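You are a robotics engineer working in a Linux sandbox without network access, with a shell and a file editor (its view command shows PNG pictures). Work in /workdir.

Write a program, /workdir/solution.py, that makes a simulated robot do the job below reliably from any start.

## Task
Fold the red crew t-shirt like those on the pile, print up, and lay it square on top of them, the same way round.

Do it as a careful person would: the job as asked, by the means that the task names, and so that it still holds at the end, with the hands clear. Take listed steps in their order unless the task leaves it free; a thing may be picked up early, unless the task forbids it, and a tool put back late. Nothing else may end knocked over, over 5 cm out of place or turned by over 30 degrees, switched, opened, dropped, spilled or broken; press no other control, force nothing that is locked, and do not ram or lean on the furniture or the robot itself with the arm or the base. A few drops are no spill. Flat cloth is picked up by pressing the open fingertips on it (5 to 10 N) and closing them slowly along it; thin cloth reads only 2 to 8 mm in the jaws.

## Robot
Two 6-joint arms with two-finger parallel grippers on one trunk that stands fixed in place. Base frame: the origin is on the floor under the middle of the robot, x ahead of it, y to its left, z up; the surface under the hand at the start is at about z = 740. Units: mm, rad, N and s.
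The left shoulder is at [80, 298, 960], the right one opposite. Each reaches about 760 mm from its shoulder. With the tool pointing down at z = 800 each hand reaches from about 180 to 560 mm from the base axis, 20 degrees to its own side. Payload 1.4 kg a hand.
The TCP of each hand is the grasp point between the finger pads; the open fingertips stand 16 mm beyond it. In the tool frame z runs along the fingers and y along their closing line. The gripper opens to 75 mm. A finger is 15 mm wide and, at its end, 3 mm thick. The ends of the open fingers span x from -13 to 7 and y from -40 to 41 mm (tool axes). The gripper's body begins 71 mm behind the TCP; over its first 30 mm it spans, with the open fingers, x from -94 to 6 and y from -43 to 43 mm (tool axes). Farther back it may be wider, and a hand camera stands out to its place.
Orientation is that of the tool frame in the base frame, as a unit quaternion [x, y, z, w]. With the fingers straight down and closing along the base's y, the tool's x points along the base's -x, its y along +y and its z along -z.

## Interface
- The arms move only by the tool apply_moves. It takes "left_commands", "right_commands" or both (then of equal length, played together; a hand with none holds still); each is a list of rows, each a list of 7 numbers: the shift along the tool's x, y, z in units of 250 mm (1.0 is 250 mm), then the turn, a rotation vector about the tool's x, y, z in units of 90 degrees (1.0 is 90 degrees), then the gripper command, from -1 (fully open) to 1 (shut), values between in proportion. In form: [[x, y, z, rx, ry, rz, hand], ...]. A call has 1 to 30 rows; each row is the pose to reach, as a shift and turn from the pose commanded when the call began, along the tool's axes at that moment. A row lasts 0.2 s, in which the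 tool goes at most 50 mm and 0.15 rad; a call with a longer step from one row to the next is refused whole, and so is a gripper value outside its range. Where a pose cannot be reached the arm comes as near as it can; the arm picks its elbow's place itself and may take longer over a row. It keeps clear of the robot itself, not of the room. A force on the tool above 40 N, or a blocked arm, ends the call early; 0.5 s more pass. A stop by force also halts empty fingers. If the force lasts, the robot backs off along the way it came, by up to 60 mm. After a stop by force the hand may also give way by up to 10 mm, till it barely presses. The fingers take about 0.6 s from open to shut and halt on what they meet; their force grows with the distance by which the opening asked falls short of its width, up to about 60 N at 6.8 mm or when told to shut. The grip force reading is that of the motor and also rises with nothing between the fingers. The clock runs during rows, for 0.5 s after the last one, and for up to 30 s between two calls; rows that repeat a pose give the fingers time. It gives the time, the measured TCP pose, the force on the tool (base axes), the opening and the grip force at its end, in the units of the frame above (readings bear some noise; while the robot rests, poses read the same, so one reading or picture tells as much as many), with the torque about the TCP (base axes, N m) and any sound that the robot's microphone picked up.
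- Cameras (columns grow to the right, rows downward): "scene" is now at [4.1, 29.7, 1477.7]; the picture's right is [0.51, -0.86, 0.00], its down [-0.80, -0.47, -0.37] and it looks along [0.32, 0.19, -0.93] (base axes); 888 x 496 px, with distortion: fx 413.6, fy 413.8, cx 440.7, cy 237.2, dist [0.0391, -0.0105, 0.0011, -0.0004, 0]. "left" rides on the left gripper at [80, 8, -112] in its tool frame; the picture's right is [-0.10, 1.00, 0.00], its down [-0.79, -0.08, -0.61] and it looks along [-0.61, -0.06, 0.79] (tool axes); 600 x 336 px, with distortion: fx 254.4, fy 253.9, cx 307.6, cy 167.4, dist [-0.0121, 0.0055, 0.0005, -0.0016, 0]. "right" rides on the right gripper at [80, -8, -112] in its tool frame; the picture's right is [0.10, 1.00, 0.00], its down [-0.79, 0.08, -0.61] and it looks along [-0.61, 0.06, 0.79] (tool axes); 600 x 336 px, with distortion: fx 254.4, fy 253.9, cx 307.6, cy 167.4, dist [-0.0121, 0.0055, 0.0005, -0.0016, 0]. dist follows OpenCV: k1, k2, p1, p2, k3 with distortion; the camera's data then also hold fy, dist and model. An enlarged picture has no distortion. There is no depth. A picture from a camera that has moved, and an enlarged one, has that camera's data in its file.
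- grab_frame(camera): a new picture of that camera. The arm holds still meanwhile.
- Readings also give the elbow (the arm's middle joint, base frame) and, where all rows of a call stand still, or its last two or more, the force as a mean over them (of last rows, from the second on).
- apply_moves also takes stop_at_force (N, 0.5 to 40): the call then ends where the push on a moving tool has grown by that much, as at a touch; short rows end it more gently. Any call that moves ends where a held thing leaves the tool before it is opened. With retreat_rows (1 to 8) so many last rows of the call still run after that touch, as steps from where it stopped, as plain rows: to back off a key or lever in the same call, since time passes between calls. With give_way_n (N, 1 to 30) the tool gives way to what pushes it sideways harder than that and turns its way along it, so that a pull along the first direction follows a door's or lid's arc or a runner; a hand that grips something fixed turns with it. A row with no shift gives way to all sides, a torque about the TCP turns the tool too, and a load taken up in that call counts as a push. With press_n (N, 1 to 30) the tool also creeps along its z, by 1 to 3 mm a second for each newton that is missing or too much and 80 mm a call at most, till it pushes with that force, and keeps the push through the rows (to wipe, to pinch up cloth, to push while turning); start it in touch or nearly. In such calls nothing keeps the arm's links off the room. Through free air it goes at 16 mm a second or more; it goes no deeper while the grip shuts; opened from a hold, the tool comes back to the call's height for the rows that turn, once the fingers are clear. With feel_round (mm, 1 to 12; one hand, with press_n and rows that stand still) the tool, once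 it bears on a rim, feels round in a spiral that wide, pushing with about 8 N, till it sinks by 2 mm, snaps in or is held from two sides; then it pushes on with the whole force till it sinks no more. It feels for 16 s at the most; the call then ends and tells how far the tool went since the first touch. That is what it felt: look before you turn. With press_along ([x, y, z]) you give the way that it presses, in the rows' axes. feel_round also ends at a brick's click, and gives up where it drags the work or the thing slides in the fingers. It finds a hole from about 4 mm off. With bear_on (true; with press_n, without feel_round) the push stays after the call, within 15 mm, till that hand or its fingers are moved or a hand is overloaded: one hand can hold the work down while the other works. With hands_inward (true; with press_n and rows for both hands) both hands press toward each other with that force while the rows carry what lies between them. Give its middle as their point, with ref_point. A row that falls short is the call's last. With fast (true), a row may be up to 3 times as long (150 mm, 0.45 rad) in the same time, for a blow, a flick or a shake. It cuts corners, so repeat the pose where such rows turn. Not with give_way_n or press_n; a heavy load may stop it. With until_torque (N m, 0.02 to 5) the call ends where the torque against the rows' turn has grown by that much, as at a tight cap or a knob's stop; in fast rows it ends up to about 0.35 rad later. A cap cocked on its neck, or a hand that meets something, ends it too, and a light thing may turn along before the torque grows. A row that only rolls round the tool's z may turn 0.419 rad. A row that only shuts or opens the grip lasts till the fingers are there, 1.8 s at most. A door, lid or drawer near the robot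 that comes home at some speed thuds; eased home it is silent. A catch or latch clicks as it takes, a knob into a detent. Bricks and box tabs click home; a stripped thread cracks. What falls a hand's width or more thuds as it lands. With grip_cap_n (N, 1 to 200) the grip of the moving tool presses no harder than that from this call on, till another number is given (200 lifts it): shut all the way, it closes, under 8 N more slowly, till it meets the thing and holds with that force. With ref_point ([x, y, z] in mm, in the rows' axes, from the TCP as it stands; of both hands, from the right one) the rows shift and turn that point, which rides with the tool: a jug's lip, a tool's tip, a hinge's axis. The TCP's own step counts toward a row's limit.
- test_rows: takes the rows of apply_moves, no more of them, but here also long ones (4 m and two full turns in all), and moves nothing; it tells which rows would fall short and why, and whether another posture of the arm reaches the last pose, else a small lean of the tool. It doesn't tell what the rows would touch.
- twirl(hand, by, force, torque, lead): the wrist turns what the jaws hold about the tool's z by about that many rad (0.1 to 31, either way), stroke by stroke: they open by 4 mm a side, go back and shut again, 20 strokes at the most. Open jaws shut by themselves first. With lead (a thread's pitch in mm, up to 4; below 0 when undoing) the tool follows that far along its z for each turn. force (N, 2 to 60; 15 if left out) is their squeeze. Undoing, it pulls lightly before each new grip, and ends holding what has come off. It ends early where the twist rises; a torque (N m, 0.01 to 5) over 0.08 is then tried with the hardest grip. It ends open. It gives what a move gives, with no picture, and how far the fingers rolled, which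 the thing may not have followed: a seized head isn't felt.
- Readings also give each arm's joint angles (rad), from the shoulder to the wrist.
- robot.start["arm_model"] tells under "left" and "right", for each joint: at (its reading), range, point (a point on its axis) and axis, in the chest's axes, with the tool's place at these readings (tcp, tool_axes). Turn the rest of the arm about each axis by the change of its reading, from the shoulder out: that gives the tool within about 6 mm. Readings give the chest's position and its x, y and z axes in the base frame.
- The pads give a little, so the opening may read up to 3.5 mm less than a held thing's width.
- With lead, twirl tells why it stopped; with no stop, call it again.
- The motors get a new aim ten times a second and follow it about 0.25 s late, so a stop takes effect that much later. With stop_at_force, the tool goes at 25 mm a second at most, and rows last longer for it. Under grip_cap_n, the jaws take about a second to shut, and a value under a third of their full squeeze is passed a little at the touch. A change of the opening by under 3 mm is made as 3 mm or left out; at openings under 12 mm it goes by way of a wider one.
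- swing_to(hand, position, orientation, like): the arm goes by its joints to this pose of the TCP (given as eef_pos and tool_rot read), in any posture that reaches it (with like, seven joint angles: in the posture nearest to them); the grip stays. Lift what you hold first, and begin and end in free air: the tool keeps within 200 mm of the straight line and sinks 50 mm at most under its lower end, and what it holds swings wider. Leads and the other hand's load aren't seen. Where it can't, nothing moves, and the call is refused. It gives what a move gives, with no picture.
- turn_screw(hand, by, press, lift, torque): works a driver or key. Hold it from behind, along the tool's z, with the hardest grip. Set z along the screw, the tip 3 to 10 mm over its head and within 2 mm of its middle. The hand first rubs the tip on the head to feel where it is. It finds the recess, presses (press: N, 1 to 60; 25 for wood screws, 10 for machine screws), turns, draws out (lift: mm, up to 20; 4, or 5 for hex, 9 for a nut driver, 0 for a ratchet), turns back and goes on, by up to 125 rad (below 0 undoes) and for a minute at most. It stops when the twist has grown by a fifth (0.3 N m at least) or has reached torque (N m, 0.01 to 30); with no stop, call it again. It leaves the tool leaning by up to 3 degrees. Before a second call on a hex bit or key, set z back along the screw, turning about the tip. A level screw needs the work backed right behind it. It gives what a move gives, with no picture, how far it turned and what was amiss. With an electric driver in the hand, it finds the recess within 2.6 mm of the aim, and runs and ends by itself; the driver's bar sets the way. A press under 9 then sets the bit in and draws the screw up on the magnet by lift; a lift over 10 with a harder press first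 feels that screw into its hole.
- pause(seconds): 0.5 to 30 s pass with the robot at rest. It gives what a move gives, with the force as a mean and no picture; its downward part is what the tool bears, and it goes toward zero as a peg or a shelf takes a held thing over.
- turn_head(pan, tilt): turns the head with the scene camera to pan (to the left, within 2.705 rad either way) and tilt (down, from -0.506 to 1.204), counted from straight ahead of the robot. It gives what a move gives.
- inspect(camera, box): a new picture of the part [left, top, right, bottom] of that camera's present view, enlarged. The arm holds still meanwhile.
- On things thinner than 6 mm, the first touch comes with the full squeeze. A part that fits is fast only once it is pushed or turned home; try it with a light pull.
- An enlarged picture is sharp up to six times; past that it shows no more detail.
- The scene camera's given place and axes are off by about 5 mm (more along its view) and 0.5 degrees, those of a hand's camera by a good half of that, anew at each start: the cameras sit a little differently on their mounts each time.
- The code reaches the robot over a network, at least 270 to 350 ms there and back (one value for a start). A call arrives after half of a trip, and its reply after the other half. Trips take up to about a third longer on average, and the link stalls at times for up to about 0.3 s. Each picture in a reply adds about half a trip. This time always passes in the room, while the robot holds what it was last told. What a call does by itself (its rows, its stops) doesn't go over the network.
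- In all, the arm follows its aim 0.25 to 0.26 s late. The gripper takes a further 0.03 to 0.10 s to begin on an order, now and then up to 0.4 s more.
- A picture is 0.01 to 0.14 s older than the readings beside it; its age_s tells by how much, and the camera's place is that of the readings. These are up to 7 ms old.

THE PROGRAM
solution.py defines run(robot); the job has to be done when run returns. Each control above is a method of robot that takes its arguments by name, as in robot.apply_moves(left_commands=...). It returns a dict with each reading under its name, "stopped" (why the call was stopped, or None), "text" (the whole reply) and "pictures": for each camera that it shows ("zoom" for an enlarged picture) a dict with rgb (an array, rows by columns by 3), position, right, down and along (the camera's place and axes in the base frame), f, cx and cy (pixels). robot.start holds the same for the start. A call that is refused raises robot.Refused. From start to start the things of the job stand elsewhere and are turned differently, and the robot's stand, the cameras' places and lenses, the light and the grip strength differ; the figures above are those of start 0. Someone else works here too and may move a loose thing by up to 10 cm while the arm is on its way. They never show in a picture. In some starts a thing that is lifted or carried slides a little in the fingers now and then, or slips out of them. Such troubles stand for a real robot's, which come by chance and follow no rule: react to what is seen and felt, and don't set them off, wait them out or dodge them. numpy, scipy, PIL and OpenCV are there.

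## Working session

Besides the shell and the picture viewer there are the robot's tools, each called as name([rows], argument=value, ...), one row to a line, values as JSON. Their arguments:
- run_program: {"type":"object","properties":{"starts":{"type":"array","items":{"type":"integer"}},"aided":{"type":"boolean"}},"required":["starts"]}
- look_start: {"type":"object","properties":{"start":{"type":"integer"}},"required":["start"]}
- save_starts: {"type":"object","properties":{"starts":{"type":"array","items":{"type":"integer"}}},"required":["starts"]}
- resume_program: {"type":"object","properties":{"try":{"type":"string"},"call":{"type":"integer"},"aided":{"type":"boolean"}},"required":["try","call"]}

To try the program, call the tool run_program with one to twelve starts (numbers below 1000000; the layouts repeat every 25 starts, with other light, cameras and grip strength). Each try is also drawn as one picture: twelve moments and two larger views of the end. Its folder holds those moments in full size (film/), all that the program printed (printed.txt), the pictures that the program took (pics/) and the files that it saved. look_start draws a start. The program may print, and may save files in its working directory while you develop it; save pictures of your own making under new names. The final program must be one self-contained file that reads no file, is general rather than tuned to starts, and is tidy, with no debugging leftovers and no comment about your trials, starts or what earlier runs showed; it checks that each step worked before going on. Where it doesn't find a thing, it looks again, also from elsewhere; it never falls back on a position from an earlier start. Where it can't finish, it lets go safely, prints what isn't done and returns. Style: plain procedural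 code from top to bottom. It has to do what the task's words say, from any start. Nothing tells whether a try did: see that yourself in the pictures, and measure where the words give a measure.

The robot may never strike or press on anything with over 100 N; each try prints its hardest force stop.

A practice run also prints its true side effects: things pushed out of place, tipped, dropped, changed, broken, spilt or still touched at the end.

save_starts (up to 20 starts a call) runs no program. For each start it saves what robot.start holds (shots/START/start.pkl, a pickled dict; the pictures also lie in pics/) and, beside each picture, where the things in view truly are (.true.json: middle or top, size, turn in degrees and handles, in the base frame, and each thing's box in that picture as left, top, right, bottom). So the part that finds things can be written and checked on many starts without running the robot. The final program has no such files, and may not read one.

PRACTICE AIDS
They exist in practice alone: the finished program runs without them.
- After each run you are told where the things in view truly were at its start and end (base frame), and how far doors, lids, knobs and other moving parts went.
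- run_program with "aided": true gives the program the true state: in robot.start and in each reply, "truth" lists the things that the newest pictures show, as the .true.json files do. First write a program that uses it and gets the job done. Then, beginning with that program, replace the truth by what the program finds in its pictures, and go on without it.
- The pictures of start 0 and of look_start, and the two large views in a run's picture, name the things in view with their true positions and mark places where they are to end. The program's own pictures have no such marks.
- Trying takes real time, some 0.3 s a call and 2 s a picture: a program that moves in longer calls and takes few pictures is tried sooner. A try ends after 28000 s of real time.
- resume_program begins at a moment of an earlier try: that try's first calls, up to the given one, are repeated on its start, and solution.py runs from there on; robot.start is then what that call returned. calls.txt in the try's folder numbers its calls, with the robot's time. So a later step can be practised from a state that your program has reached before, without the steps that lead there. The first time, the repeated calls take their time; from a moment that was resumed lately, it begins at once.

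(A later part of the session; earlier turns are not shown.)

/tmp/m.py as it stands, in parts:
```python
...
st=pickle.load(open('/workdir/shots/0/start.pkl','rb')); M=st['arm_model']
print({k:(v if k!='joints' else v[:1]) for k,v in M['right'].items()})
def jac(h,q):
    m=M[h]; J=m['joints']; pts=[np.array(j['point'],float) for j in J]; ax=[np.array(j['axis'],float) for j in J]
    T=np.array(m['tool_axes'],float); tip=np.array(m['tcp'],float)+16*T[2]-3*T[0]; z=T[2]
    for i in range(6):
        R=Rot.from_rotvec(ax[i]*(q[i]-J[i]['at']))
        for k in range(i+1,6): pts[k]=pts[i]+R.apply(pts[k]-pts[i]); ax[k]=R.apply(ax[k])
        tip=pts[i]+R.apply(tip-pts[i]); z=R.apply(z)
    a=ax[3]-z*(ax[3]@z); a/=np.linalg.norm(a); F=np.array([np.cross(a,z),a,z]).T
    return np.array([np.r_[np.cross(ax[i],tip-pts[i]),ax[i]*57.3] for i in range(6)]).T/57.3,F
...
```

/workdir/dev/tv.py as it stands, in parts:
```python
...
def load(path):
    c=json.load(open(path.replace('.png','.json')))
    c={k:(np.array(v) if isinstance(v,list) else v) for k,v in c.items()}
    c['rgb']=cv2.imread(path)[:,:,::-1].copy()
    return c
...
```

```bash
cd /workdir; python3 - <<'EOF'
s=open('/tmp/m.py').read()
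s=s.replace("print({k:(v if k!='joints' else v[:1]) for k,v in M['right'].items()})\n","")
s=s.replace("J=m['joints'];","I=[0,1,3,4,5,6]; q=np.array(q)[I]; J=[{k:m[k][i] for k in ('at','point','axis')} for i in I];")
open('/tmp/m.py','w').write(s)
EOF
python3 /tmp/m.py
```

```text
left  0 [-3.3  0.4 -1.6  0.1 -3.1 -2.9]
left  1 [-2.3  1.2 -1.4  1.6 -0.5  0.8]
left  2 [-1.1 -0.5  0.2 -2.2 -0.3  1.3]
left  5 [-2.   0.  -1.4  1.8 -1.4  3.4]
left  7 [-1.1 -0.4  0.1  0.6  0.  -1. ]
left  9 [ 0.3  0.1 -0.3  0.2  0.1 -2. ]
left 11 [-1.6  0.  -0.6 -0.3 -0.9 -1.2]
left 12 [-1.3  2.5 -2.7  2.3 -0.7  1.9]
left 14 [ 0.3  0.8 -1.3 -0.3 -0.5 -0.9]
left 16 [-0.3 -2.2  2.1 -2.1  0.1  1.7]
left 17 [-0.5 -2.1  1.4 -2.5  0.9 -0.8]
left 18 [-1.8  2.9 -3.5  2.8 -0.7 -1.9]
('halve', 'none') mean [ 2.7  0.5 -0.4 -0.5 -0.6 -0. ] sd [ 3.8  2.5  1.7  0.9  1.7  1.9]
('halve', 'joint') mean [-1.4 -4.5 -2.1 -0.1 -0.1 -1.1] sd [ 4.9  4.1  2.3  1.1  0.6  0.8]
('halve', 'frame') mean [ 0.8 -5.3 -1.9  0.  -0.2 -1.1] sd [ 4.4  4.9  2.2  1.2  0.7  0.9]
('side', 'none') mean [ 4.6  8.2 -1.8 -0.7 -0.9  0. ] sd [ 6.2  7.8  4.7  1.4  2.   2. ]
('side', 'joint') mean [-1.2  7.6 -3.2 -0.  -1.  -1.1] sd [ 6.7  5.8  4.1  0.8  0.9  0.6]
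('side', 'frame') mean [-0.8  6.  -3.1 -0.1 -1.1 -1.1] sd [ 6.2  5.8  4.2  0.7  0.9  0.6]
('sidet', 'none') mean [ 6.7  5.9 -3.4  0.8  0.3  0.5] sd [ 6.8  6.4  5.5  1.7  2.7  2.2]
('sidet', 'joint') mean [ 0.6  5.5 -4.3  1.6  0.2 -0.7] sd [ 7.9  5.3  4.6  1.4  2.7  1.1]
('sidet', 'frame') mean [ 1.2  3.7 -4.7  1.5  0.1 -0.7] sd [ 7.4  5.4  4.7  1.3  2.7  1.1]
right  0 [-1.9  1.6 -1.2  1.2 -1.1  3.7]
right  1 [ 0.7 -2.1  2.1 -2.2  0.6 -1.7]
right  2 [-1.1  0.5 -1.   0.8  0.3  2.1]
right  5 [-0.4  1.1 -1.3  1.8  2.4 -0.1]
right  7 [-0.2 -0.  -0.3 -1.2  1.5  2.6]
right  9 [-0.4  0.2 -0.4 -0.7  0.3 -0.5]
right 11 [-0.1  0.3 -0.5 -0.2 -0.1 -2.4]
right 12 [-0.3 -1.7  1.1 -1.4 -1.1  0.9]
right 14 [-2.2  1.9 -1.6  4.4  0.9 -2.9]
right 16 [-1.5  1.9 -1.8  1.7  1.5  2. ]
right 17 [ 0.3  1.1 -1.1  0.4  0.  -4.1]
right 18 [ 0.3 -2.1  2.2 -3.2  0.7  3.4]
('halve', 'none') mean [ 5.7 -3.9 -1.6 -0.5 -0.4 -0.9] sd [ 2.2  6.6  3.1  1.7  1.8  2.9]
('halve', 'joint') mean [ 2.  -0.4 -1.7 -0.1 -0.1 -0. ] sd [ 1.4  2.2  2.6  0.5  0.5  0.6]
('halve', 'frame') mean [ 1.6 -0.2 -1.6 -0.  -0.1 -0. ] sd [ 2.5  2.9  2.6  0.6  0.5  0.6]
('side', 'none') mean [ 4.5 -0.6 -4.8 -1.7  0.1 -1.9] sd [ 3.8  8.6  4.9  2.5  2.3  2.3]
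('side', 'joint') mean [-0.2  4.9 -4.3 -1.5  0.4 -0.9] sd [ 3.4  4.5  6.2  0.8  1.3  0.8]
('side', 'frame') mean [ 0.9  3.2 -6.  -1.7  0.3 -0.9] sd [ 4.4  2.9  3.2  0.7  1.3  0.8]
('sidet', 'none') mean [ 5.4  0.6 -3.1 -2.  -1.  -2.4] sd [  3.1  11.2   4.7   2.5   2.1   2.5]
('sidet', 'joint') mean [ 0.6  6.1 -2.6 -1.8 -0.7 -1.3] sd [ 3.3  5.5  6.7  0.8  1.5  1.3]
('sidet', 'frame') mean [ 1.8  4.4 -4.2 -2.  -0.8 -1.4] sd [ 3.6  6.5  2.9  0.7  1.6  1.3]
```

```bash
cd /workdir; cat > /tmp/s3.py <<'EOF'
import pickle,numpy as np,cv2,sys
res=pickle.load(open('/tmp/cal_res.pkl','rb')); rows=[]
for h in ('left','right'):
    cs=[[c for c in res[s] if c['hand']==h and c['time']>90][0] for s in res]; print([round(c['cost']) for c in cs])
    cl=[[c for c in res[s] if c['hand']==h and c['time']>90][2] for s in res]; print([(round(a['dt'][2]),round(b['pos'][2])) for a,b in zip(cs,cl)])
    cs=[cs[i] for i in (1,2,5,9,11)]
    rows+= [np.hstack([c['small'][...,::-1] for c in cs]),np.hstack([cv2.resize(c['im'],(300,220)) for c in cs])]
cv2.imwrite('/tmp/a.png',np.vstack(rows))
EOF
python3 /tmp/s3.py
```

```text
[2, 59, 6, 5, 45, 5, 6, 2, 9, 6, 5, 21]
[(-1, 761), (-2, 758), (-11, 761), (0, 760), (4, 760), (-4, 761), (-5, 761), (-7, 759), (3, 761), (6, 761), (1, 762), (-5, 758)]
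[2, 9, 16, 7, 12, 4, 7, 33, 14, 8, 12, 17]
[(-11, 767), (0, 760), (-6, 764), (-7, 765), (-3, 760), (1, 761), (0, 763), (1, 758), (-17, 768), (-4, 767), (-6, 763), (-5, 757)]
```

View /tmp/a.png

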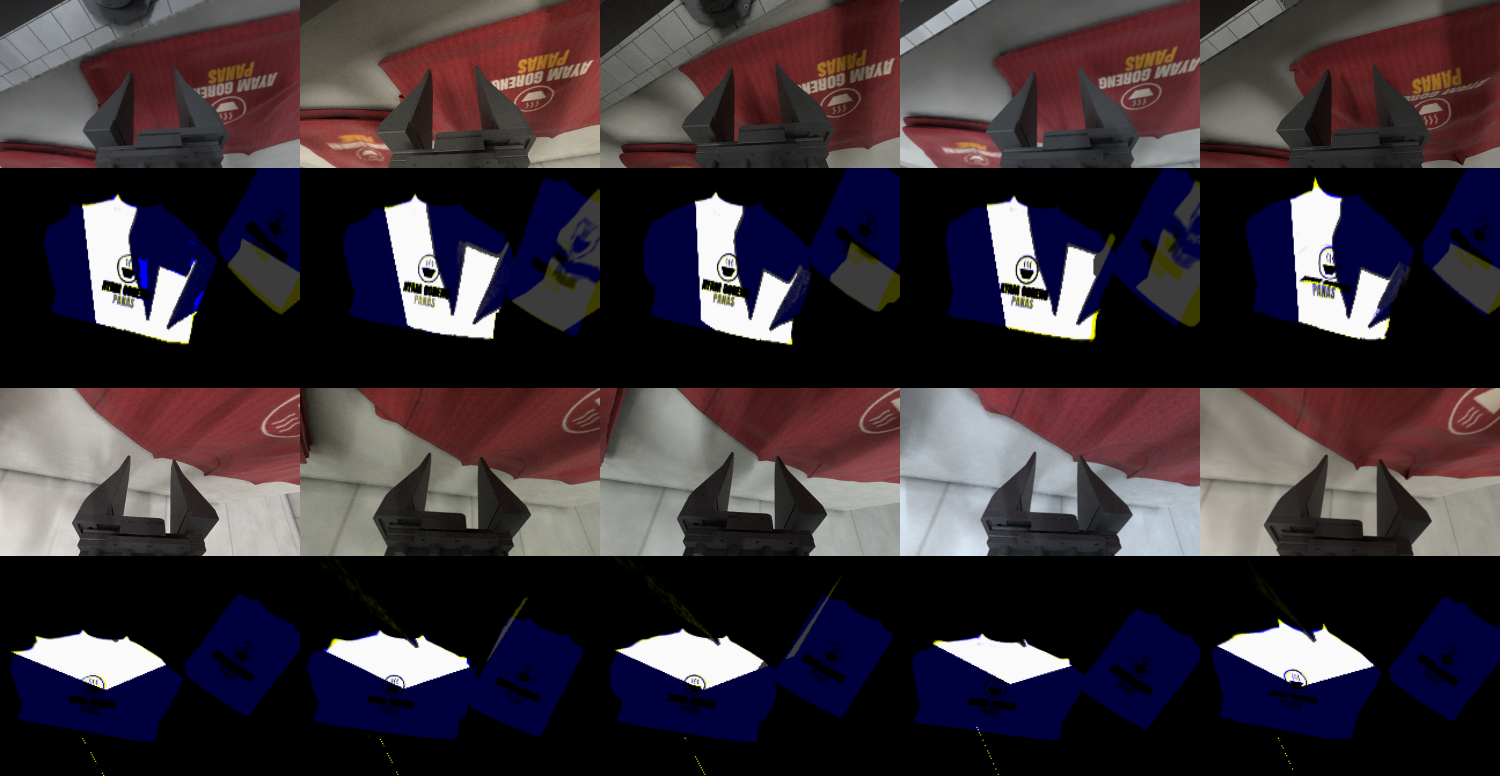

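```bash
cd /workdir; wc -l dev/main.py; cat dev/main.py
```

```text
766 dev/main.py
"""Folds the loose t-shirt and lays it on the pile.

1. The shirt is lifted by its side seams and drawn out flat on the table, print up.
2. It is lifted at the waist and laid down again, which folds the hem half under.
3. The pile, which only the right arm reaches, is slid to where both arms do.
4. The shirt is lifted along its right fold line and draped on the pile, which folds both sides under.
5. The pile is slid back to its place.

Lengths are in mm and angles in degrees, in the base frame. A "place" is a pair of a point and a direction to the collar.
"""
from collections import namedtuple

import cv2
import numpy as np
from scipy import ndimage, optimize, stats
from scipy.spatial.transform import Rotation as Rot, Slerp

HANDS = ("left", "right")
SIDE = {"left": 1.0, "right": -1.0}
DOWN = np.diag([-1.0, 1.0, -1.0])
TIP = np.array([-3.0, 0.0, 16.0])
BOARD = np.array([[160.0, 411.5, 890.0], [160.0, -411.5, 890.0]])  # front corners of the board that carries the arms

TABLE = 740.0
PILE_TOP = 779.0
PILE_HALF_LENGTH = 186.0
PILE_HALF_WIDTH = 143.0
PILE_MIDDLE = 14.5  # this and the next three are counted from the round emblem of the print
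WAIST_FOLD = 177.0
SIDE_FOLD = 135.0
SHOULDER = 167.0

CELL = 2.0
GRID = np.stack(np.meshgrid(np.arange(960.0, 100.0, -CELL), np.arange(820.0, -820.0, -CELL), indexing="ij"), -1)

# A pinch: where, the shift for each new attempt, the fingers' yaw, opening and sway, and how thick the cloth must read in them.
Spot = namedtuple("Spot", "point shift yaw opening sway thickness", defaults=(0.0, 0.7))

now = {}   # the newest readings
aim = {}   # hand -> commanded position and axes
grip = {}  # hand -> commanded opening
seen = {}  # what the last look showed


class Failed(Exception):
    pass


# ---------------------------------------------------------------- geometry

def unit(v):
    return np.asarray(v, float) / max(np.linalg.norm(v), 1e-9)


def at(xy, z):
    return np.array([xy[0], xy[1], z], float)


def left_of(v):
    return np.array([-v[1], v[0]])


def angle_of(v):
    return float(np.degrees(np.arctan2(v[1], v[0])))


def heading(degrees):
    return np.array([np.cos(np.radians(degrees)), np.sin(np.radians(degrees))])


def turned(v, degrees):
    return heading(degrees) @ [v, left_of(v)]


def wrap(degrees):
    return (degrees + 180.0) % 360.0 - 180.0


def point_of(place, along, leftwards):
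    return place[0] + along * place[1] + leftwards * left_of(place[1])


def relative(place, points):
    return (points - place[0]) @ place[1], (points - place[0]) @ left_of(place[1])


def pile_corners(pile, margin=0.0):
    return np.array([point_of(pile, a * (PILE_HALF_LENGTH + margin), b * (PILE_HALF_WIDTH + margin)) for a in (-1, 1) for b in (-1, 1)])


def from_shoulder(hand, p):
    return np.array([p[0] - 60.0, p[1] - 300.0 * SIDE[hand]])


def joints(hand, p, R):
    """The arm's joint angles for a tool pose, and its least room (rad or dm) to joint limits, the board and the table."""
    w = p - 166.2 * R[:, 2] - 44.0 * R[:, 0] - [60.0, 300.0 * SIDE[hand], 960.0]
    out = unit([w[0], w[1], 0.0])
    across = np.array([-out[1], out[0], 0.0])
    pitch = np.arctan2(-R[2, 2], R[:, 2] @ out)
    r, h = w @ out - 74.0 * np.cos(pitch) - 20.0, w[2] + 74.0 * np.sin(pitch)
    d = np.hypot(r, h)
    if d > 513.0:
        return None, (513.0 - d) / 100.0
    elbow = np.arccos(np.clip((264.0 ** 2 + 252.2 ** 2 - d * d) / (2 * 264.0 * 252.2), -1, 1))
    q2 = np.arctan2(r, h) - np.arccos(np.clip((264.0 ** 2 + d * d - 252.2 ** 2) / (2 * 264.0 * d), -1, 1))
    q4 = pitch - (q2 - elbow + np.pi / 2) - 0.240
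    q5 = np.arcsin(np.clip(R[:, 2] @ across, -1, 1))
    x0 = -np.sin(pitch) * out - [0, 0, np.cos(pitch)]
    q6 = np.arctan2(np.cross(x0, R[:, 0]) @ R[:, 2], x0 @ R[:, 0])
    q = np.array([np.arctan2(out[1], out[0]), q2, elbow + 0.0975, q4, q5, q6])
    room = min(2.059 - q2, q2 + 1.536, (513.0 - d) / 100.0, q[2] - 0.3, 1.536 - abs(q4), 1.536 - abs(q5), 2.059 - abs(q6),
               (w[:2] @ unit(from_shoulder(hand, p)) - 45.0) / 100.0)
    for offset, radius in (((80, 0, -112), 26), ((-44, 0, -135), 36), ((0, 45, -90), 10), ((0, -45, -90), 10)):
        x, y, z = p + R @ offset
        room = min(room, (min(max(x - 160, abs(y) - 420, z - 900), z - TABLE) - radius) / 100.0)
    return q, room


def tool(hand, p, yaw, tilt, lean, sway=0.0):
    """Tool axes for fingers turned by yaw, tilted about their closing line, swayed along it and leaning away from the shoulder."""
    bearing = angle_of(from_shoulder(hand, p))
    turn = np.clip(yaw - bearing, -112.0, 112.0)
    return (Rot.from_euler("ZYZ", [bearing, -lean, turn], degrees=True) * Rot.from_euler("YX", [-tilt, sway], degrees=True)).as_matrix() @ DOWN


def pose(hand, p, yaw, tilt=0.0, sway=0.0):
    """The most upright tool axes with which the fingertips reach p."""
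    options = []
    for lean in sorted(range(-30, 150, 2), key=abs):
        R = tool(hand, p, yaw, tilt, lean, sway)
        options.append((joints(hand, p - R @ TIP, R)[1], R))
        if options[-1][0] > 0.07:
            break
    return max(options, key=lambda option: option[0])[1]


def pinch_pose(hand, xy, yaw, sway):
    """Tool axes and yaw for a pinch at xy, as near to the given yaw as the arm's reach allows."""
    bearing = angle_of(from_shoulder(hand, xy))
    options = []
    for change in range(0, 121, 6):
        other = yaw + np.clip(bearing - yaw, -change, change)
        options += [(change + 0.6 * abs(tilt), other, tilt, 0) for tilt in range(-26, 43, 2)]
        options += [(change + 2.0 * abs(lean), other, 0, lean) for lean in range(-4, 9, 2)]
    for _, other, tilt, lean in sorted(options):
        R = tool(hand, xy, other, tilt, lean, sway)
        p = at(xy, TABLE + 5) - R @ TIP
        if joints(hand, p, R)[1] > 0.05 and joints(hand, p + [0, 0, 58], R)[1] > 0.02:
            return R, other
    raise Failed("a place to pinch is out of reach")


def pressed(hand, p, R, force):
    """The pose to command so that the soft joints press the fingertips down at (p, R) with that force."""
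    q = joints(hand, p, R)[0]
    out = at(heading(np.degrees(q[0])), 0.0)
    shoulder = np.array([60.0, 300.0 * SIDE[hand], 960.0]) + 20.0 * out
    elbow = shoulder + 264.0 * (np.sin(q[1]) * out + [0.0, 0.0, np.cos(q[1])])
    tip = p + R @ TIP
    for pivot, stiffness in ((p - 166.0 * R[:, 2], 25e3), (elbow, 90e3), (shoulder, 90e3)):
        turn = Rot.from_rotvec(np.cross(tip - pivot, [0.0, 0.0, -force]) / stiffness).as_matrix()
        p, R = pivot + turn @ (p - pivot), turn @ R
    return p - [0.0, 0.0, force / 2], R


# ---------------------------------------------------------------- seeing

def project(picture, points):
    d = points - picture["position"]
    depth = np.maximum(d @ picture["along"], 1.0)
    x, y = d @ picture["right"] / depth, d @ picture["down"] / depth
    if "dist" in picture:
        k1, k2, p1, p2, k3 = picture["dist"]
        r2 = np.minimum(x * x + y * y, 3.0)
        gain = 1 + k1 * r2 + k2 * r2 ** 2 + k3 * r2 ** 3
        x, y = x * gain + 2 * p1 * x * y + p2 * (r2 + 2 * x * x), y * gain + p1 * (r2 + 2 * y * y) + 2 * p2 * x * y
    return np.stack([picture["cx"] + picture["f"] * x, picture["cy"] + picture.get("fy", picture["f"]) * y], -1)


def from_above(picture, z, grid=GRID):
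    """The picture's colours at the grid's points on the level z."""
    pixels = project(picture, np.dstack([grid, np.full(grid.shape[:2], z)])).astype(np.float32)
    return cv2.remap(picture["rgb"].astype(np.float32), pixels[..., 0], pixels[..., 1], cv2.INTER_LINEAR)


def corrected(picture, error):
    turn = Rot.from_rotvec(error[3:])
    return dict(picture, position=picture["position"] + error[:3], **{axis: turn.apply(picture[axis]) for axis in ("right", "down", "along")})


def brightening(picture, xs, ys, axis):
    grey = np.log(from_above(picture, BOARD[0, 2], np.dstack(np.meshgrid(xs, ys, indexing="ij"))).mean(2) + 8.0)
    return ndimage.gaussian_filter1d(ndimage.uniform_filter1d(grey, 3, axis=1 - axis), 2, axis=axis, order=1)


def camera_error(picture):
    """Shift and turn that set the head camera right, from where it sees the front corners of the robot's own dark board."""
    near, ys = np.arange(-28.0, 28.0, 0.5), np.arange(-380.0, 381.0, 10.0)
    rise = brightening(picture, BOARD[0, 0] + near, ys, 0)
    peaks = (rise > 0.4 * rise.max(0)) & (rise >= ndimage.maximum_filter1d(rise, 9, axis=0))
    edge = BOARD[0, 0] + near[np.argmax(peaks, axis=0)]
    slope = stats.theilslopes(edge, ys)[0]
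    corners = BOARD.copy()
    for corner in corners:
        corner[0] = np.median(edge - slope * ys) + slope * corner[1]
        outwards = corner[1] + np.sign(corner[1]) * near
        corner[1] = outwards[np.argmax(brightening(picture, corner[0] - np.arange(4.0, 20.0, 2.0), outwards, 1).mean(0))]
    pixels = project(picture, corners)
    usual = np.array([4.0, 4.0, 6.0, 0.007, 0.007, 0.007])
    fit = optimize.least_squares(lambda v: [*(project(corrected(picture, v * usual), BOARD) - pixels).ravel() / 0.4, *v], np.zeros(6))
    say('camera', corners.ravel(), fit.x, fit.cost)
    return fit.x * usual if fit.cost < 12 else np.zeros(6)


def aim_head(robot, pan, tilt):
    robot.turn_head(pan=pan, tilt=tilt)
    picture = robot.grab_frame(camera="scene")["pictures"]["scene"]
    pixels = project(picture, np.array([[x, y, TABLE] for x in (150.0, 900.0) for y in (-800.0, 780.0)]))
    size = picture["rgb"].shape[1::-1]
    box = [int(v) for v in (*np.clip(pixels.min(0), 0, size), *np.clip(pixels.max(0), 0, size))]
    seen.update(head=(pan, tilt), error=camera_error(picture), box=box)


def photo(robot):
    """An enlarged head picture of the table."""
    reply = robot.inspect(camera="scene", box=seen["box"])
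    log_truth(reply)
    return corrected(reply["pictures"]["zoom"], seen["error"])


def morph(mask, operation, radius):
    size = 2 * int(round(radius / CELL)) + 1
    return cv2.morphologyEx(mask.astype(np.uint8), operation, cv2.getStructuringElement(cv2.MORPH_ELLIPSE, (size, size))) > 0


def area(mask):
    return mask.sum() * CELL ** 2


def blobs(mask, least_area):
    labels, count = ndimage.label(mask)
    return sorted((m for m in (labels == i + 1 for i in range(count)) if area(m) >= least_area), key=area, reverse=True)


def run_length(mask, start, way):
    """How far the mask reaches from start in the given direction."""
    points = start + np.arange(0.0, 900.0)[None, :, None] * way + np.arange(-8, 9, 4)[:, None, None] * left_of(way)
    covered = ndimage.map_coordinates(mask.astype(np.uint8), np.moveaxis((GRID[0, 0] - points) / CELL, -1, 0), order=0)
    return float(np.median(np.argmin(covered, axis=1)))


def colours(view):
    """Masks of the cloth and of the white and the yellow of its print."""
    r, g, b = np.moveaxis(cv2.GaussianBlur(view, (0, 0), 0.7) + 4.0, -1, 0)
    red = (r > 1.45 * g) & (r > 1.3 * b)
    cloth = morph(ndimage.binary_fill_holes(morph(red, cv2.MORPH_CLOSE, 4)), cv2.MORPH_OPEN, 4)
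    if not cloth.any():
        return cloth, cloth, cloth
    ink = morph(cloth, cv2.MORPH_ERODE, 6) & (g > 0.58 * r) & (g > 1.9 * np.median(g[cloth]))
    return cloth, ink & (b > 0.68 * g), ink & (b < 0.58 * g)


def prints(white, yellow):
    """The place of each print's round emblem, which stands above a white and a yellow line of text."""
    found = []
    for word in blobs(morph(yellow, cv2.MORPH_CLOSE, 8), 500):
        foot = GRID[word].mean(0)
        ink = GRID[white] - foot
        ink = ink[np.linalg.norm(ink, axis=1) < 145]
        if len(ink) < 200:
            continue
        turns = angle_of(ink.mean(0)) + np.arange(-25, 25.1, 0.5)
        lines = np.array([np.histogram(ink @ heading(t), 300, (-150, 150))[0] for t in turns], float)
        sharpness = np.square(ndimage.gaussian_filter1d(lines, 2)).sum(1)
        up = heading(turns[np.argmax(ndimage.gaussian_filter1d(sharpness, 3))])
        emblem = ink[ink @ up > 52]
        across = np.mean(np.percentile(emblem @ left_of(up), [3, 97])) if len(emblem) > 60 else 0.0
        found.append((point_of((foot, up), 90.0, across), up))
    return found


def find_pile(picture):
    """The place of the pile's middle: it has the print with a straight edge at half the pile's width to its right."""
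    cloth, white, yellow = colours(from_above(picture, PILE_TOP))
    pile, least = None, 45.0
    for emblem, up in prints(white, yellow):
        heights = np.arange(-110.0, 111.0, 10.0)
        edge = np.array([run_length(cloth, emblem + h * up, -left_of(up)) for h in heights])
        slope, width = np.polyfit(heights, edge, 1)
        misfit = abs(width - PILE_HALF_WIDTH) + 3 * np.std(edge - slope * heights) + 100 * abs(slope)
        if misfit < least:
            pile, least = (emblem + PILE_MIDDLE * up, up), misfit
    say('pile', pile and (pile[0], angle_of(pile[1])), least)
    return pile


def covered_by(picture, pile):
    """Mask of the part of the table that the pile hides."""
    eye, corners = picture["position"], pile_corners(pile, 7.0)
    behind = eye[:2] + (corners - eye[:2]) * (eye[2] - TABLE) / (eye[2] - PILE_TOP)
    cells = np.round((GRID[0, 0] - np.vstack([corners, behind])) / CELL).astype(np.int32)[:, ::-1]
    return cv2.fillConvexPoly(np.zeros(GRID.shape[:2], np.uint8), cv2.convexHull(cells), 1) > 0


def look(robot):
    """Notes the pile, the loose shirt's outline and its print in `seen`, turning the head if one of them does not show."""
    park(robot)
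    found = False
    for head in ((0.0, 1.0), (0.2, 1.06), (-0.2, 1.06), (0.0, 1.0)):
        if seen.get("head") != head:
            aim_head(robot, *head)
        picture = photo(robot)
        pile = find_pile(picture) or seen.get("pile")
        if pile is None:
            continue
        view = from_above(picture, TABLE + 4)
        cloth, white, yellow = colours(view)
        loose = cloth & ~covered_by(picture, pile)
        pieces = blobs(morph(loose, cv2.MORPH_OPEN, 12), 15000)
        found = bool(pieces)
        if found:
            shirt = morph(pieces[0], cv2.MORPH_DILATE, 12) & loose
            marks = prints(white & shirt, yellow & shirt)
            seen.update(picture=picture, pile=pile, cloth=cloth, shirt=shirt, mark=marks[0] if marks else None, red=view[..., 0], ink=white | yellow)
            if marks:
                break
    if not found:
        raise Failed("the shirt or the pile is not in view")


def disturbed(robot):
    """Whether cloth now lies where there was none at the last look."""
    cloth = colours(from_above(photo(robot), TABLE + 4))[0]
    say('disturbed', area(cloth & ~morph(seen["cloth"], cv2.MORPH_DILATE, 10)))
    return area(cloth & ~morph(seen["cloth"], cv2.MORPH_DILATE, 10)) > 1500


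def shirt_extent(along, leftwards, degrees):
    """How far the shirt reaches from that point of its print, in a direction counted from the collar's."""
    return run_length(seen["shirt"], point_of(seen["mark"], along, leftwards), turned(seen["mark"][1], degrees))
< truncated lines 344-481 >
...f not all(map(holds, HANDS)):
        let_go(robot)
    return all(map(holds, HANDS))


def let_go(robot, order=(HANDS,)):
    """Opens both hands and takes them away, one group of hands after the other."""
    log('down')
    send(robot, {h: [(*aim[h], 30.0)] for h in HANDS})
    for hands in order:
        carry(robot, {h: [(*(tip_of(h) - 25 * aim[h][1][:, 2] + [0, 0, 35]), yaw_of(h))] for h in hands}, step=25)
        park(robot, hands)
    log('released')


# ---------------------------------------------------------------- spreading and halving

def hang_and_lay(robot, end, span, drop, yaw, path):
    """Lets the held shirt hang free, then draws it down towards the robot along path, given as (ahead of end, height)."""
    ways = {}
    for h in HANDS:
        p = tip_of(h)
        ways[h] = [(max(p[0] + 20, 290), p[1], TABLE + 90, yaw_of(h))]
        ways[h] += [(*point_of(end, ahead, SIDE[h] * span / 2), TABLE + z, yaw + angle_of(end[1]))
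                    for ahead, z in [(290, drop - 60), (370, drop + 60), *path]]
    if not carry(robot, {h: way[:4] for h, way in ways.items()}):
        carry(robot, {h: way[3:4] for h, way in ways.items()})
    log('hanging')
    snap(robot)
    if not carry(robot, {h: way[4:] for h, way in ways.items()}, step=32):
        carry(robot, {h: way[-2:] for h, way in ways.items()})
    let_go(robot)


def spread(robot):
    """Lifts the shirt by its side seams, well below the waist, so that its upper half falls open."""
    if seen["mark"] is None or abs(angle_of(seen["mark"][1])) > 50:
        points = GRID[seen["shirt"]]
        near = points[points[:, 0] < points[:, 0].min() + 90]
        seen["mark"] = near[np.argmin(np.linalg.norm(near - near.mean(0), axis=1))] + [225, 0], heading(0)
    mark = seen["mark"]
    bunched = shirt_extent(0, 0, 0) + shirt_extent(0, 0, 180) < 430 and shirt_extent(0, 0, 0) < 135
    spots = {}
    for h in HANDS:
        # A bunched hem is taken along in the right hand, so that it does not come to lie under the waist.
        with_hem = bunched and h == "right"
        depth = 220 if with_hem else 249
        while True:
            seam = shirt_extent(-depth, 0, 90 * SIDE[h])
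            point = point_of(mark, -depth, SIDE[h] * np.clip(seam - 14, 70, 232))
            if depth < 130 or (point[0] > 235 and seam > 0.8 * min(shirt_extent(40 - depth, 0, 90 * SIDE[h]), 240)):
                break
            depth -= 5
        spots[h] = Spot(point, -7 * SIDE[h] * left_of(mark[1]), angle_of(mark[1]), 75 if bunched else 46, sway=9 * with_hem)
    say('NOTE spread', bunched)
    span = min(np.linalg.norm(spots["left"].point - spots["right"].point) + 40, 430)
    end = np.array([248.0, np.clip(pile_corners(seen["pile"])[:, 1].max() + 297, 60, 260)]), heading(0)
    if pinch(robot, spots, 8.0):
        hang_and_lay(robot, end, span, 428, 0, [(452, 468), (432, 418), (232, 263), (48, 105), (0, 14)])


def halve(robot):
    """Lifts the shirt at its waist; the hem half hangs on the near side and comes to lie underneath."""
    mark, spots = seen["mark"], {}
    for h in HANDS:
        depth = np.clip(shirt_extent(-100, SIDE[h] * 190, 180) + 94, 145, WAIST_FOLD)
        outline = shirt_extent(15 - depth, 0, 90 * SIDE[h])
        # An outline wider than the shirt is the hem showing from below, which must stay out of the pinch.
        across = np.interp(outline, (120, 238, 250, 270), (98, 216, 216, 205))
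        spots[h] = Spot(point_of(mark, -depth, SIDE[h] * across), -5 * SIDE[h] * left_of(mark[1]), angle_of(mark[1]) + 90, 44, thickness=1.5)
    say('NOTE halve')
    log_views(robot)
    if pinch(robot, spots, 8.5):
        end, span = (np.array([267.0, 243.0]), heading(-9)), np.linalg.norm(tip_of("left") - tip_of("right")) + 13
        hang_and_lay(robot, end, span, 345, 90, [(455, 404), (462, 386), (444, 357), (255, 285), (20, 45), (0, 14)])


def spread_and_halve(robot):
    """Works on the shirt until it lies open and folded in half. The demands ease with each further lift."""
    while True:
        look(robot)
        step = spread
        if seen["mark"] and abs(angle_of(seen["mark"][1])) <= 50:
            length = np.median([shirt_extent(-100, across, 180) + 100 for across in (-170, 0, 170)])
            unevenness, skew = rumple() / (1.0 + 0.5 * max(seen["lifts"] - 2, 0)), angle_of(seen["mark"][1])
            say('lengths', [shirt_extent(-100, across, 180) + 100 for across in (-170, 0, 170)], 'unevenness', round(unevenness, 2))
            in_place = abs(skew + 9) < 7 and np.linalg.norm(seen["mark"][0] - [443, 216]) < 45
            if in_place and length < WAIST_FOLD + 25 and unevenness < 2.5:
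                return
            if length < 215 or (unevenness < 1.3 and abs(skew) < 12):
                step = halve
        seen["lifts"] += 1
        if seen["lifts"] > 9:
            raise Failed("the shirt does not come to lie smooth and folded in half")
        step(robot)


# ---------------------------------------------------------------- sliding the pile

def push_track(pile, goal):
    """The track along which one fingertip pushes the pile to the goal, the way of the pushed side, and how hard that is (up to 1)."""
    middle, up = pile
    turn = wrap(angle_of(goal[1]) - angle_of(up))
    push = heading(angle_of(goal[0] - middle) - turn / 2)
    length = max(np.linalg.norm(goal[0] - middle), 1.0) / np.sinc(turn / 360)
    sides = [(s * up, PILE_HALF_LENGTH, PILE_HALF_WIDTH - 35) for s in (-1, 1)]
    sides += [(s * left_of(up), PILE_HALF_WIDTH, PILE_HALF_LENGTH - 35) for s in (-1, 1)]
    normal, depth, usable = max(sides, key=lambda side: side[0] @ push)
    # The pile turns by the push's lever over the square of its radius of gyration for each mm that it slides.
    offset = -(120.0 ** 2 * np.radians(turn) / length + depth * (left_of(normal) @ push)) / (normal @ push)
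    lever = np.clip(offset, -usable, usable) * left_of(normal) - (depth + 6) * normal
    track = [middle + length * s * np.sinc(s * turn / 360) * turned(push, s * turn / 2) + turned(lever + 12 * push * (s > 0), s * turn)
             for s in np.linspace(0, 1, 6)]
    strain = max(abs(offset) / usable, np.degrees(np.arccos(min(normal @ push, 1.0))) / 25)
    return [track[0] - 26 * normal, *track, track[-1] - 40 * turned(normal, turn)], angle_of(normal), strain


def slide_pile(robot, goal):
    """Pushes the pile with the shut right hand, slanted so that only its tip touches, low on the pile's side."""
    picture, pile = photo(robot), seen["pile"]
    before = print_on(picture, pile)
    seen["cloth"] = colours(from_above(picture, TABLE + 4))[0]
    track, way, _ = push_track(pile, goal)
    turn = wrap(angle_of(goal[1]) - angle_of(pile[1]))
    if 35 < way < 135:
        yaws, slant = (0, 0), (0, 14)
    elif -60 < way <= 35:
        yaws, slant = (way + 90, way + 90), (0, -14)
    else:
        yaws, slant = (wrap(way + 180), wrap(way + 180) + 0.8 * turn), (-15, 0)
    points = [(max(x, 222), y, TABLE + 5, yaw) for (x, y), yaw in zip(track, np.linspace(*yaws, len(track)))]
    slant = {"right": slant}
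    carry(robot, {"right": [(330, -480, 990, -20), (*points[0][:2], TABLE + 190, yaws[0])]}, step=49, opening={"right": 0}, slant=slant)
    if not disturbed(robot):
        if carry(robot, {"right": points[:-1]}, step=18, slant=slant):
            carry(robot, {"right": points[-1:]}, slant=slant)
        carry(robot, {"right": [(*tip_of("right")[:2], TABLE + 170, yaws[1])]}, slant=slant)
        seen["pile"] = goal
    park(robot)
    after = print_on(photo(robot), seen["pile"])
    if before and after:
        turn = angle_of(after[1]) - angle_of(before[1])
        seen["pile"] = after[0] + turned(pile[0] - before[0], turn), turned(pile[1], turn)
    say('NOTE slid', (seen["pile"][0] - goal[0]).round(), round(angle_of(seen["pile"][1]) - angle_of(goal[1])))


def awkwardness(pile):
    """By how many mm the pile lies too far off for the left hand, too near to the robot or too near to the halved shirt."""
    corner = point_of(pile, -165, -120)
    return max(np.linalg.norm(from_shoulder("left", corner)) - 630, 285 - corner[0], (pile_corners(pile)[:, 1].max() + 55) / 2, 0.0)


def fetch_pile(robot, home):
    """Slides the pile to where both hands reach it and from where one push takes it home again."""
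    options = []
    for goal in [(np.array([x, y], float), heading(a)) for x in range(460, 591, 10) for y in range(-360, -239, 10) for a in range(-50, -25, 4)]:
        if awkwardness(goal) < 25:
            strain = max(push_track(seen["pile"], goal)[2], push_track(goal, home)[2])
            cost = 200 * max(strain, 0.8) + 600 * max(strain, 1.0) + 2 * awkwardness(goal)
            options.append((cost + 0.2 * abs(goal[0][0] - 505) + 0.5 * abs(angle_of(goal[1]) + 38), goal))
    slide_pile(robot, min(options, key=lambda option: option[0])[1])


def is_home(home, distance, degrees):
    return np.linalg.norm(seen["pile"][0] - home[0]) < distance and abs(wrap(angle_of(seen["pile"][1]) - angle_of(home[1]))) < degrees


def return_pile(robot, home):
    """Slides the pile home. The first push goes only half of the way, so that the second can make up for its error."""
    for push in range(4):
        middle, up = seen["pile"]
        turn = wrap(angle_of(home[1]) - angle_of(up))
        if push == 0 and not is_home(home, 90, 180):
            slide_pile(robot, (middle + 0.45 * turned(home[0] - middle, -0.175 * turn), turned(up, 0.65 * turn)))
        elif not is_home(home, 25, 15):
            miss = min(range(-15, 16), key=lambda m: 50 * max(push_track(seen["pile"], (home[0], turned(home[1], m)))[2], 1.0) + abs(m))
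            slide_pile(robot, (home[0], turned(home[1], miss)))
    if not is_home(home, 45, 27):
        raise Failed("the pile is not back in its place")


# ---------------------------------------------------------------- folding the sides

def fold_onto_pile(robot):
    """Drapes the halved shirt on the pile, its left side first. False if the shirt is still on the table."""
    mark, pile = seen["mark"], seen["pile"]
    say('TARGET', *pile[0].round(1), angle_of(pile[1]))
    waist = shirt_extent(0, -SIDE_FOLD, 180)
    hem = P['hem'] - 2 * waist
    spots = {"left": Spot(point_of(mark, 20 - waist, -SIDE_FOLD), 5 * mark[1], -20, 50),
             "right": Spot(point_of(mark, np.clip(hem, 80, SHOULDER - 34), -SIDE_FOLD), -12 * mark[1], angle_of(mark[1]) + 24, P['b'], thickness=2.5)}
    if not pinch(robot, spots, 9.0):
        return False

    # (to the collar, leftwards, height) on the pile: the left side is dragged flat, then the chest is rolled back over it.
    path = [(-5, -140, 510), (-2, -105, 385), (-2, 175, 290), (-2, 150, 235), (-6, -63, 60), (-8, -123, 18)]
    ways = {}
    for h in HANDS:
        along = relative(mark, tip_of(h)[:2])[0] - 10 * SIDE[h]
        yaw = min(angle_of(pile[1]) - 20, -50) if h == "left" else angle_of(pile[1]) + 24
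        ways[h] = [(*point_of(mark, along + 20, 50 - SIDE_FOLD), TABLE + 110, yaw_of(h)),
                   (*(mark[0] + along * heading(-20) + [20, -30]), TABLE + 330, -20 - 20 * SIDE[h]),
                   (*(mark[0] + along * heading(-30) + [20, -140]), PILE_TOP + 520, -30 - 20 * SIDE[h])]
        ways[h] += [(*point_of(pile, along + ahead, leftwards), PILE_TOP + z, yaw) for ahead, leftwards, z in path]
    slant = {"right": (25, 0)}
    if not carry(robot, {h: way[:4] for h, way in ways.items()}, step=32, slant=slant) or not all(map(holds, HANDS)):
        put_back(robot)
        return False
    log('hanging')
    snap(robot)
    if not (carry(robot, {h: way[4:7] for h, way in ways.items()}, step=25, slant=slant)
            and carry(robot, {h: way[7:] for h, way in ways.items()}, step=22, slant=slant)) and tip_of("left")[2] > PILE_TOP + 70:
        put_back(robot)
        return False
    snap(robot)
    let_go(robot, order=(["right"], ["left"]))
    return True


def put_back(robot):
    """Lays whatever the hands still hold down on the free part of the table."""
    say('NOTE put back')
    if any(map(holds, HANDS)):
        if tip_of("left")[1] < 0:
            carry(robot, {h: [(*point_of(([450, -40], heading(-30)), -140 * SIDE[h], 0), PILE_TOP + 520, -30 - 20 * SIDE[h])] for h in HANDS})
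        carry(robot, {h: [(*point_of(([440, y], heading(-15)), -140 * SIDE[h], 0), z, -10 - 20 * SIDE[h])
                          for y, z in ((240, tip_of(h)[2]), (60, TABLE + 25))] for h in HANDS})
    let_go(robot)


def pat(robot):
    """Pats the rolled left edge and the waist fold flat with the open right hand."""
    pile, rows = seen["pile"], []
    for along, leftwards, turn in ((-160, -60, 0), (-160, 20, 0), (-160, 92, 0), (-142, 116, 90), (-45, 118, 90), (70, 118, 90)):
        xy = point_of(pile, along, leftwards)
        R = pose("right", at(xy, PILE_TOP + 70), angle_of(pile[1]) + turn)
        rows += [(at(xy, PILE_TOP + z) - R @ TIP, R, 55.0) for z in (75, 30, 12, 10, 30, 75)]
    if carry(robot, {"right": [(330, -480, 990, -20), (*rows[0][0][:2], 890, angle_of(pile[1]))]}, step=49, opening={"right": 55.0}):
        send(robot, {"right": rows})
    park(robot)
    log('patted')


def check_fold(robot):
    picture, pile = photo(robot), seen["pile"]
    mark = print_on(picture, pile)
    if mark is None:
        raise Failed("no print shows on top of the pile")
    along, across = relative(pile, GRID[morph(colours(from_above(picture, PILE_TOP + 5))[0], cv2.MORPH_OPEN, 6)])
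    say('NOTE check', np.round(relative(pile, mark[0])), round(angle_of(mark[1]) - angle_of(pile[1])), np.round([along.max(), along.min(), across.max(), across.min()]))
    if abs(relative(pile, mark[0])[1]) > 30 or mark[1] @ pile[1] < np.cos(np.radians(12)):
        raise Failed("the shirt lies folded on the pile, but not square")
    if np.abs(along).max() > PILE_HALF_LENGTH + 40 or np.abs(across).max() > PILE_HALF_WIDTH + 25:
        raise Failed("the shirt lies folded on the pile, but stands out beyond it")


# ---------------------------------------------------------------- the job

def run(robot):
    now.update(robot.start)
    seen.clear()
    seen["lifts"] = 0
    for hand in HANDS:
        aim[hand], grip[hand] = measured(hand), 75.0
    variant(robot)
    home = None
    try:
        for _ in range(8):
            spread_and_halve(robot)
            if awkwardness(seen["pile"]) > 45:
                home = home or seen["pile"]
                fetch_pile(robot, home)
            elif fold_onto_pile(robot):
                pat(robot)
                check_fold(robot)
                break
        else:
            raise Failed("the shirt is not on the pile")
    except (Failed, robot.Refused) as trouble:
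        print("Not done:", trouble)
        if any(map(holds, HANDS)):
            put_back(robot)
    try:
        park(robot)
        if home:
            return_pile(robot, home)
    except (Failed, robot.Refused) as trouble:
        print("Not done:", trouble)
```

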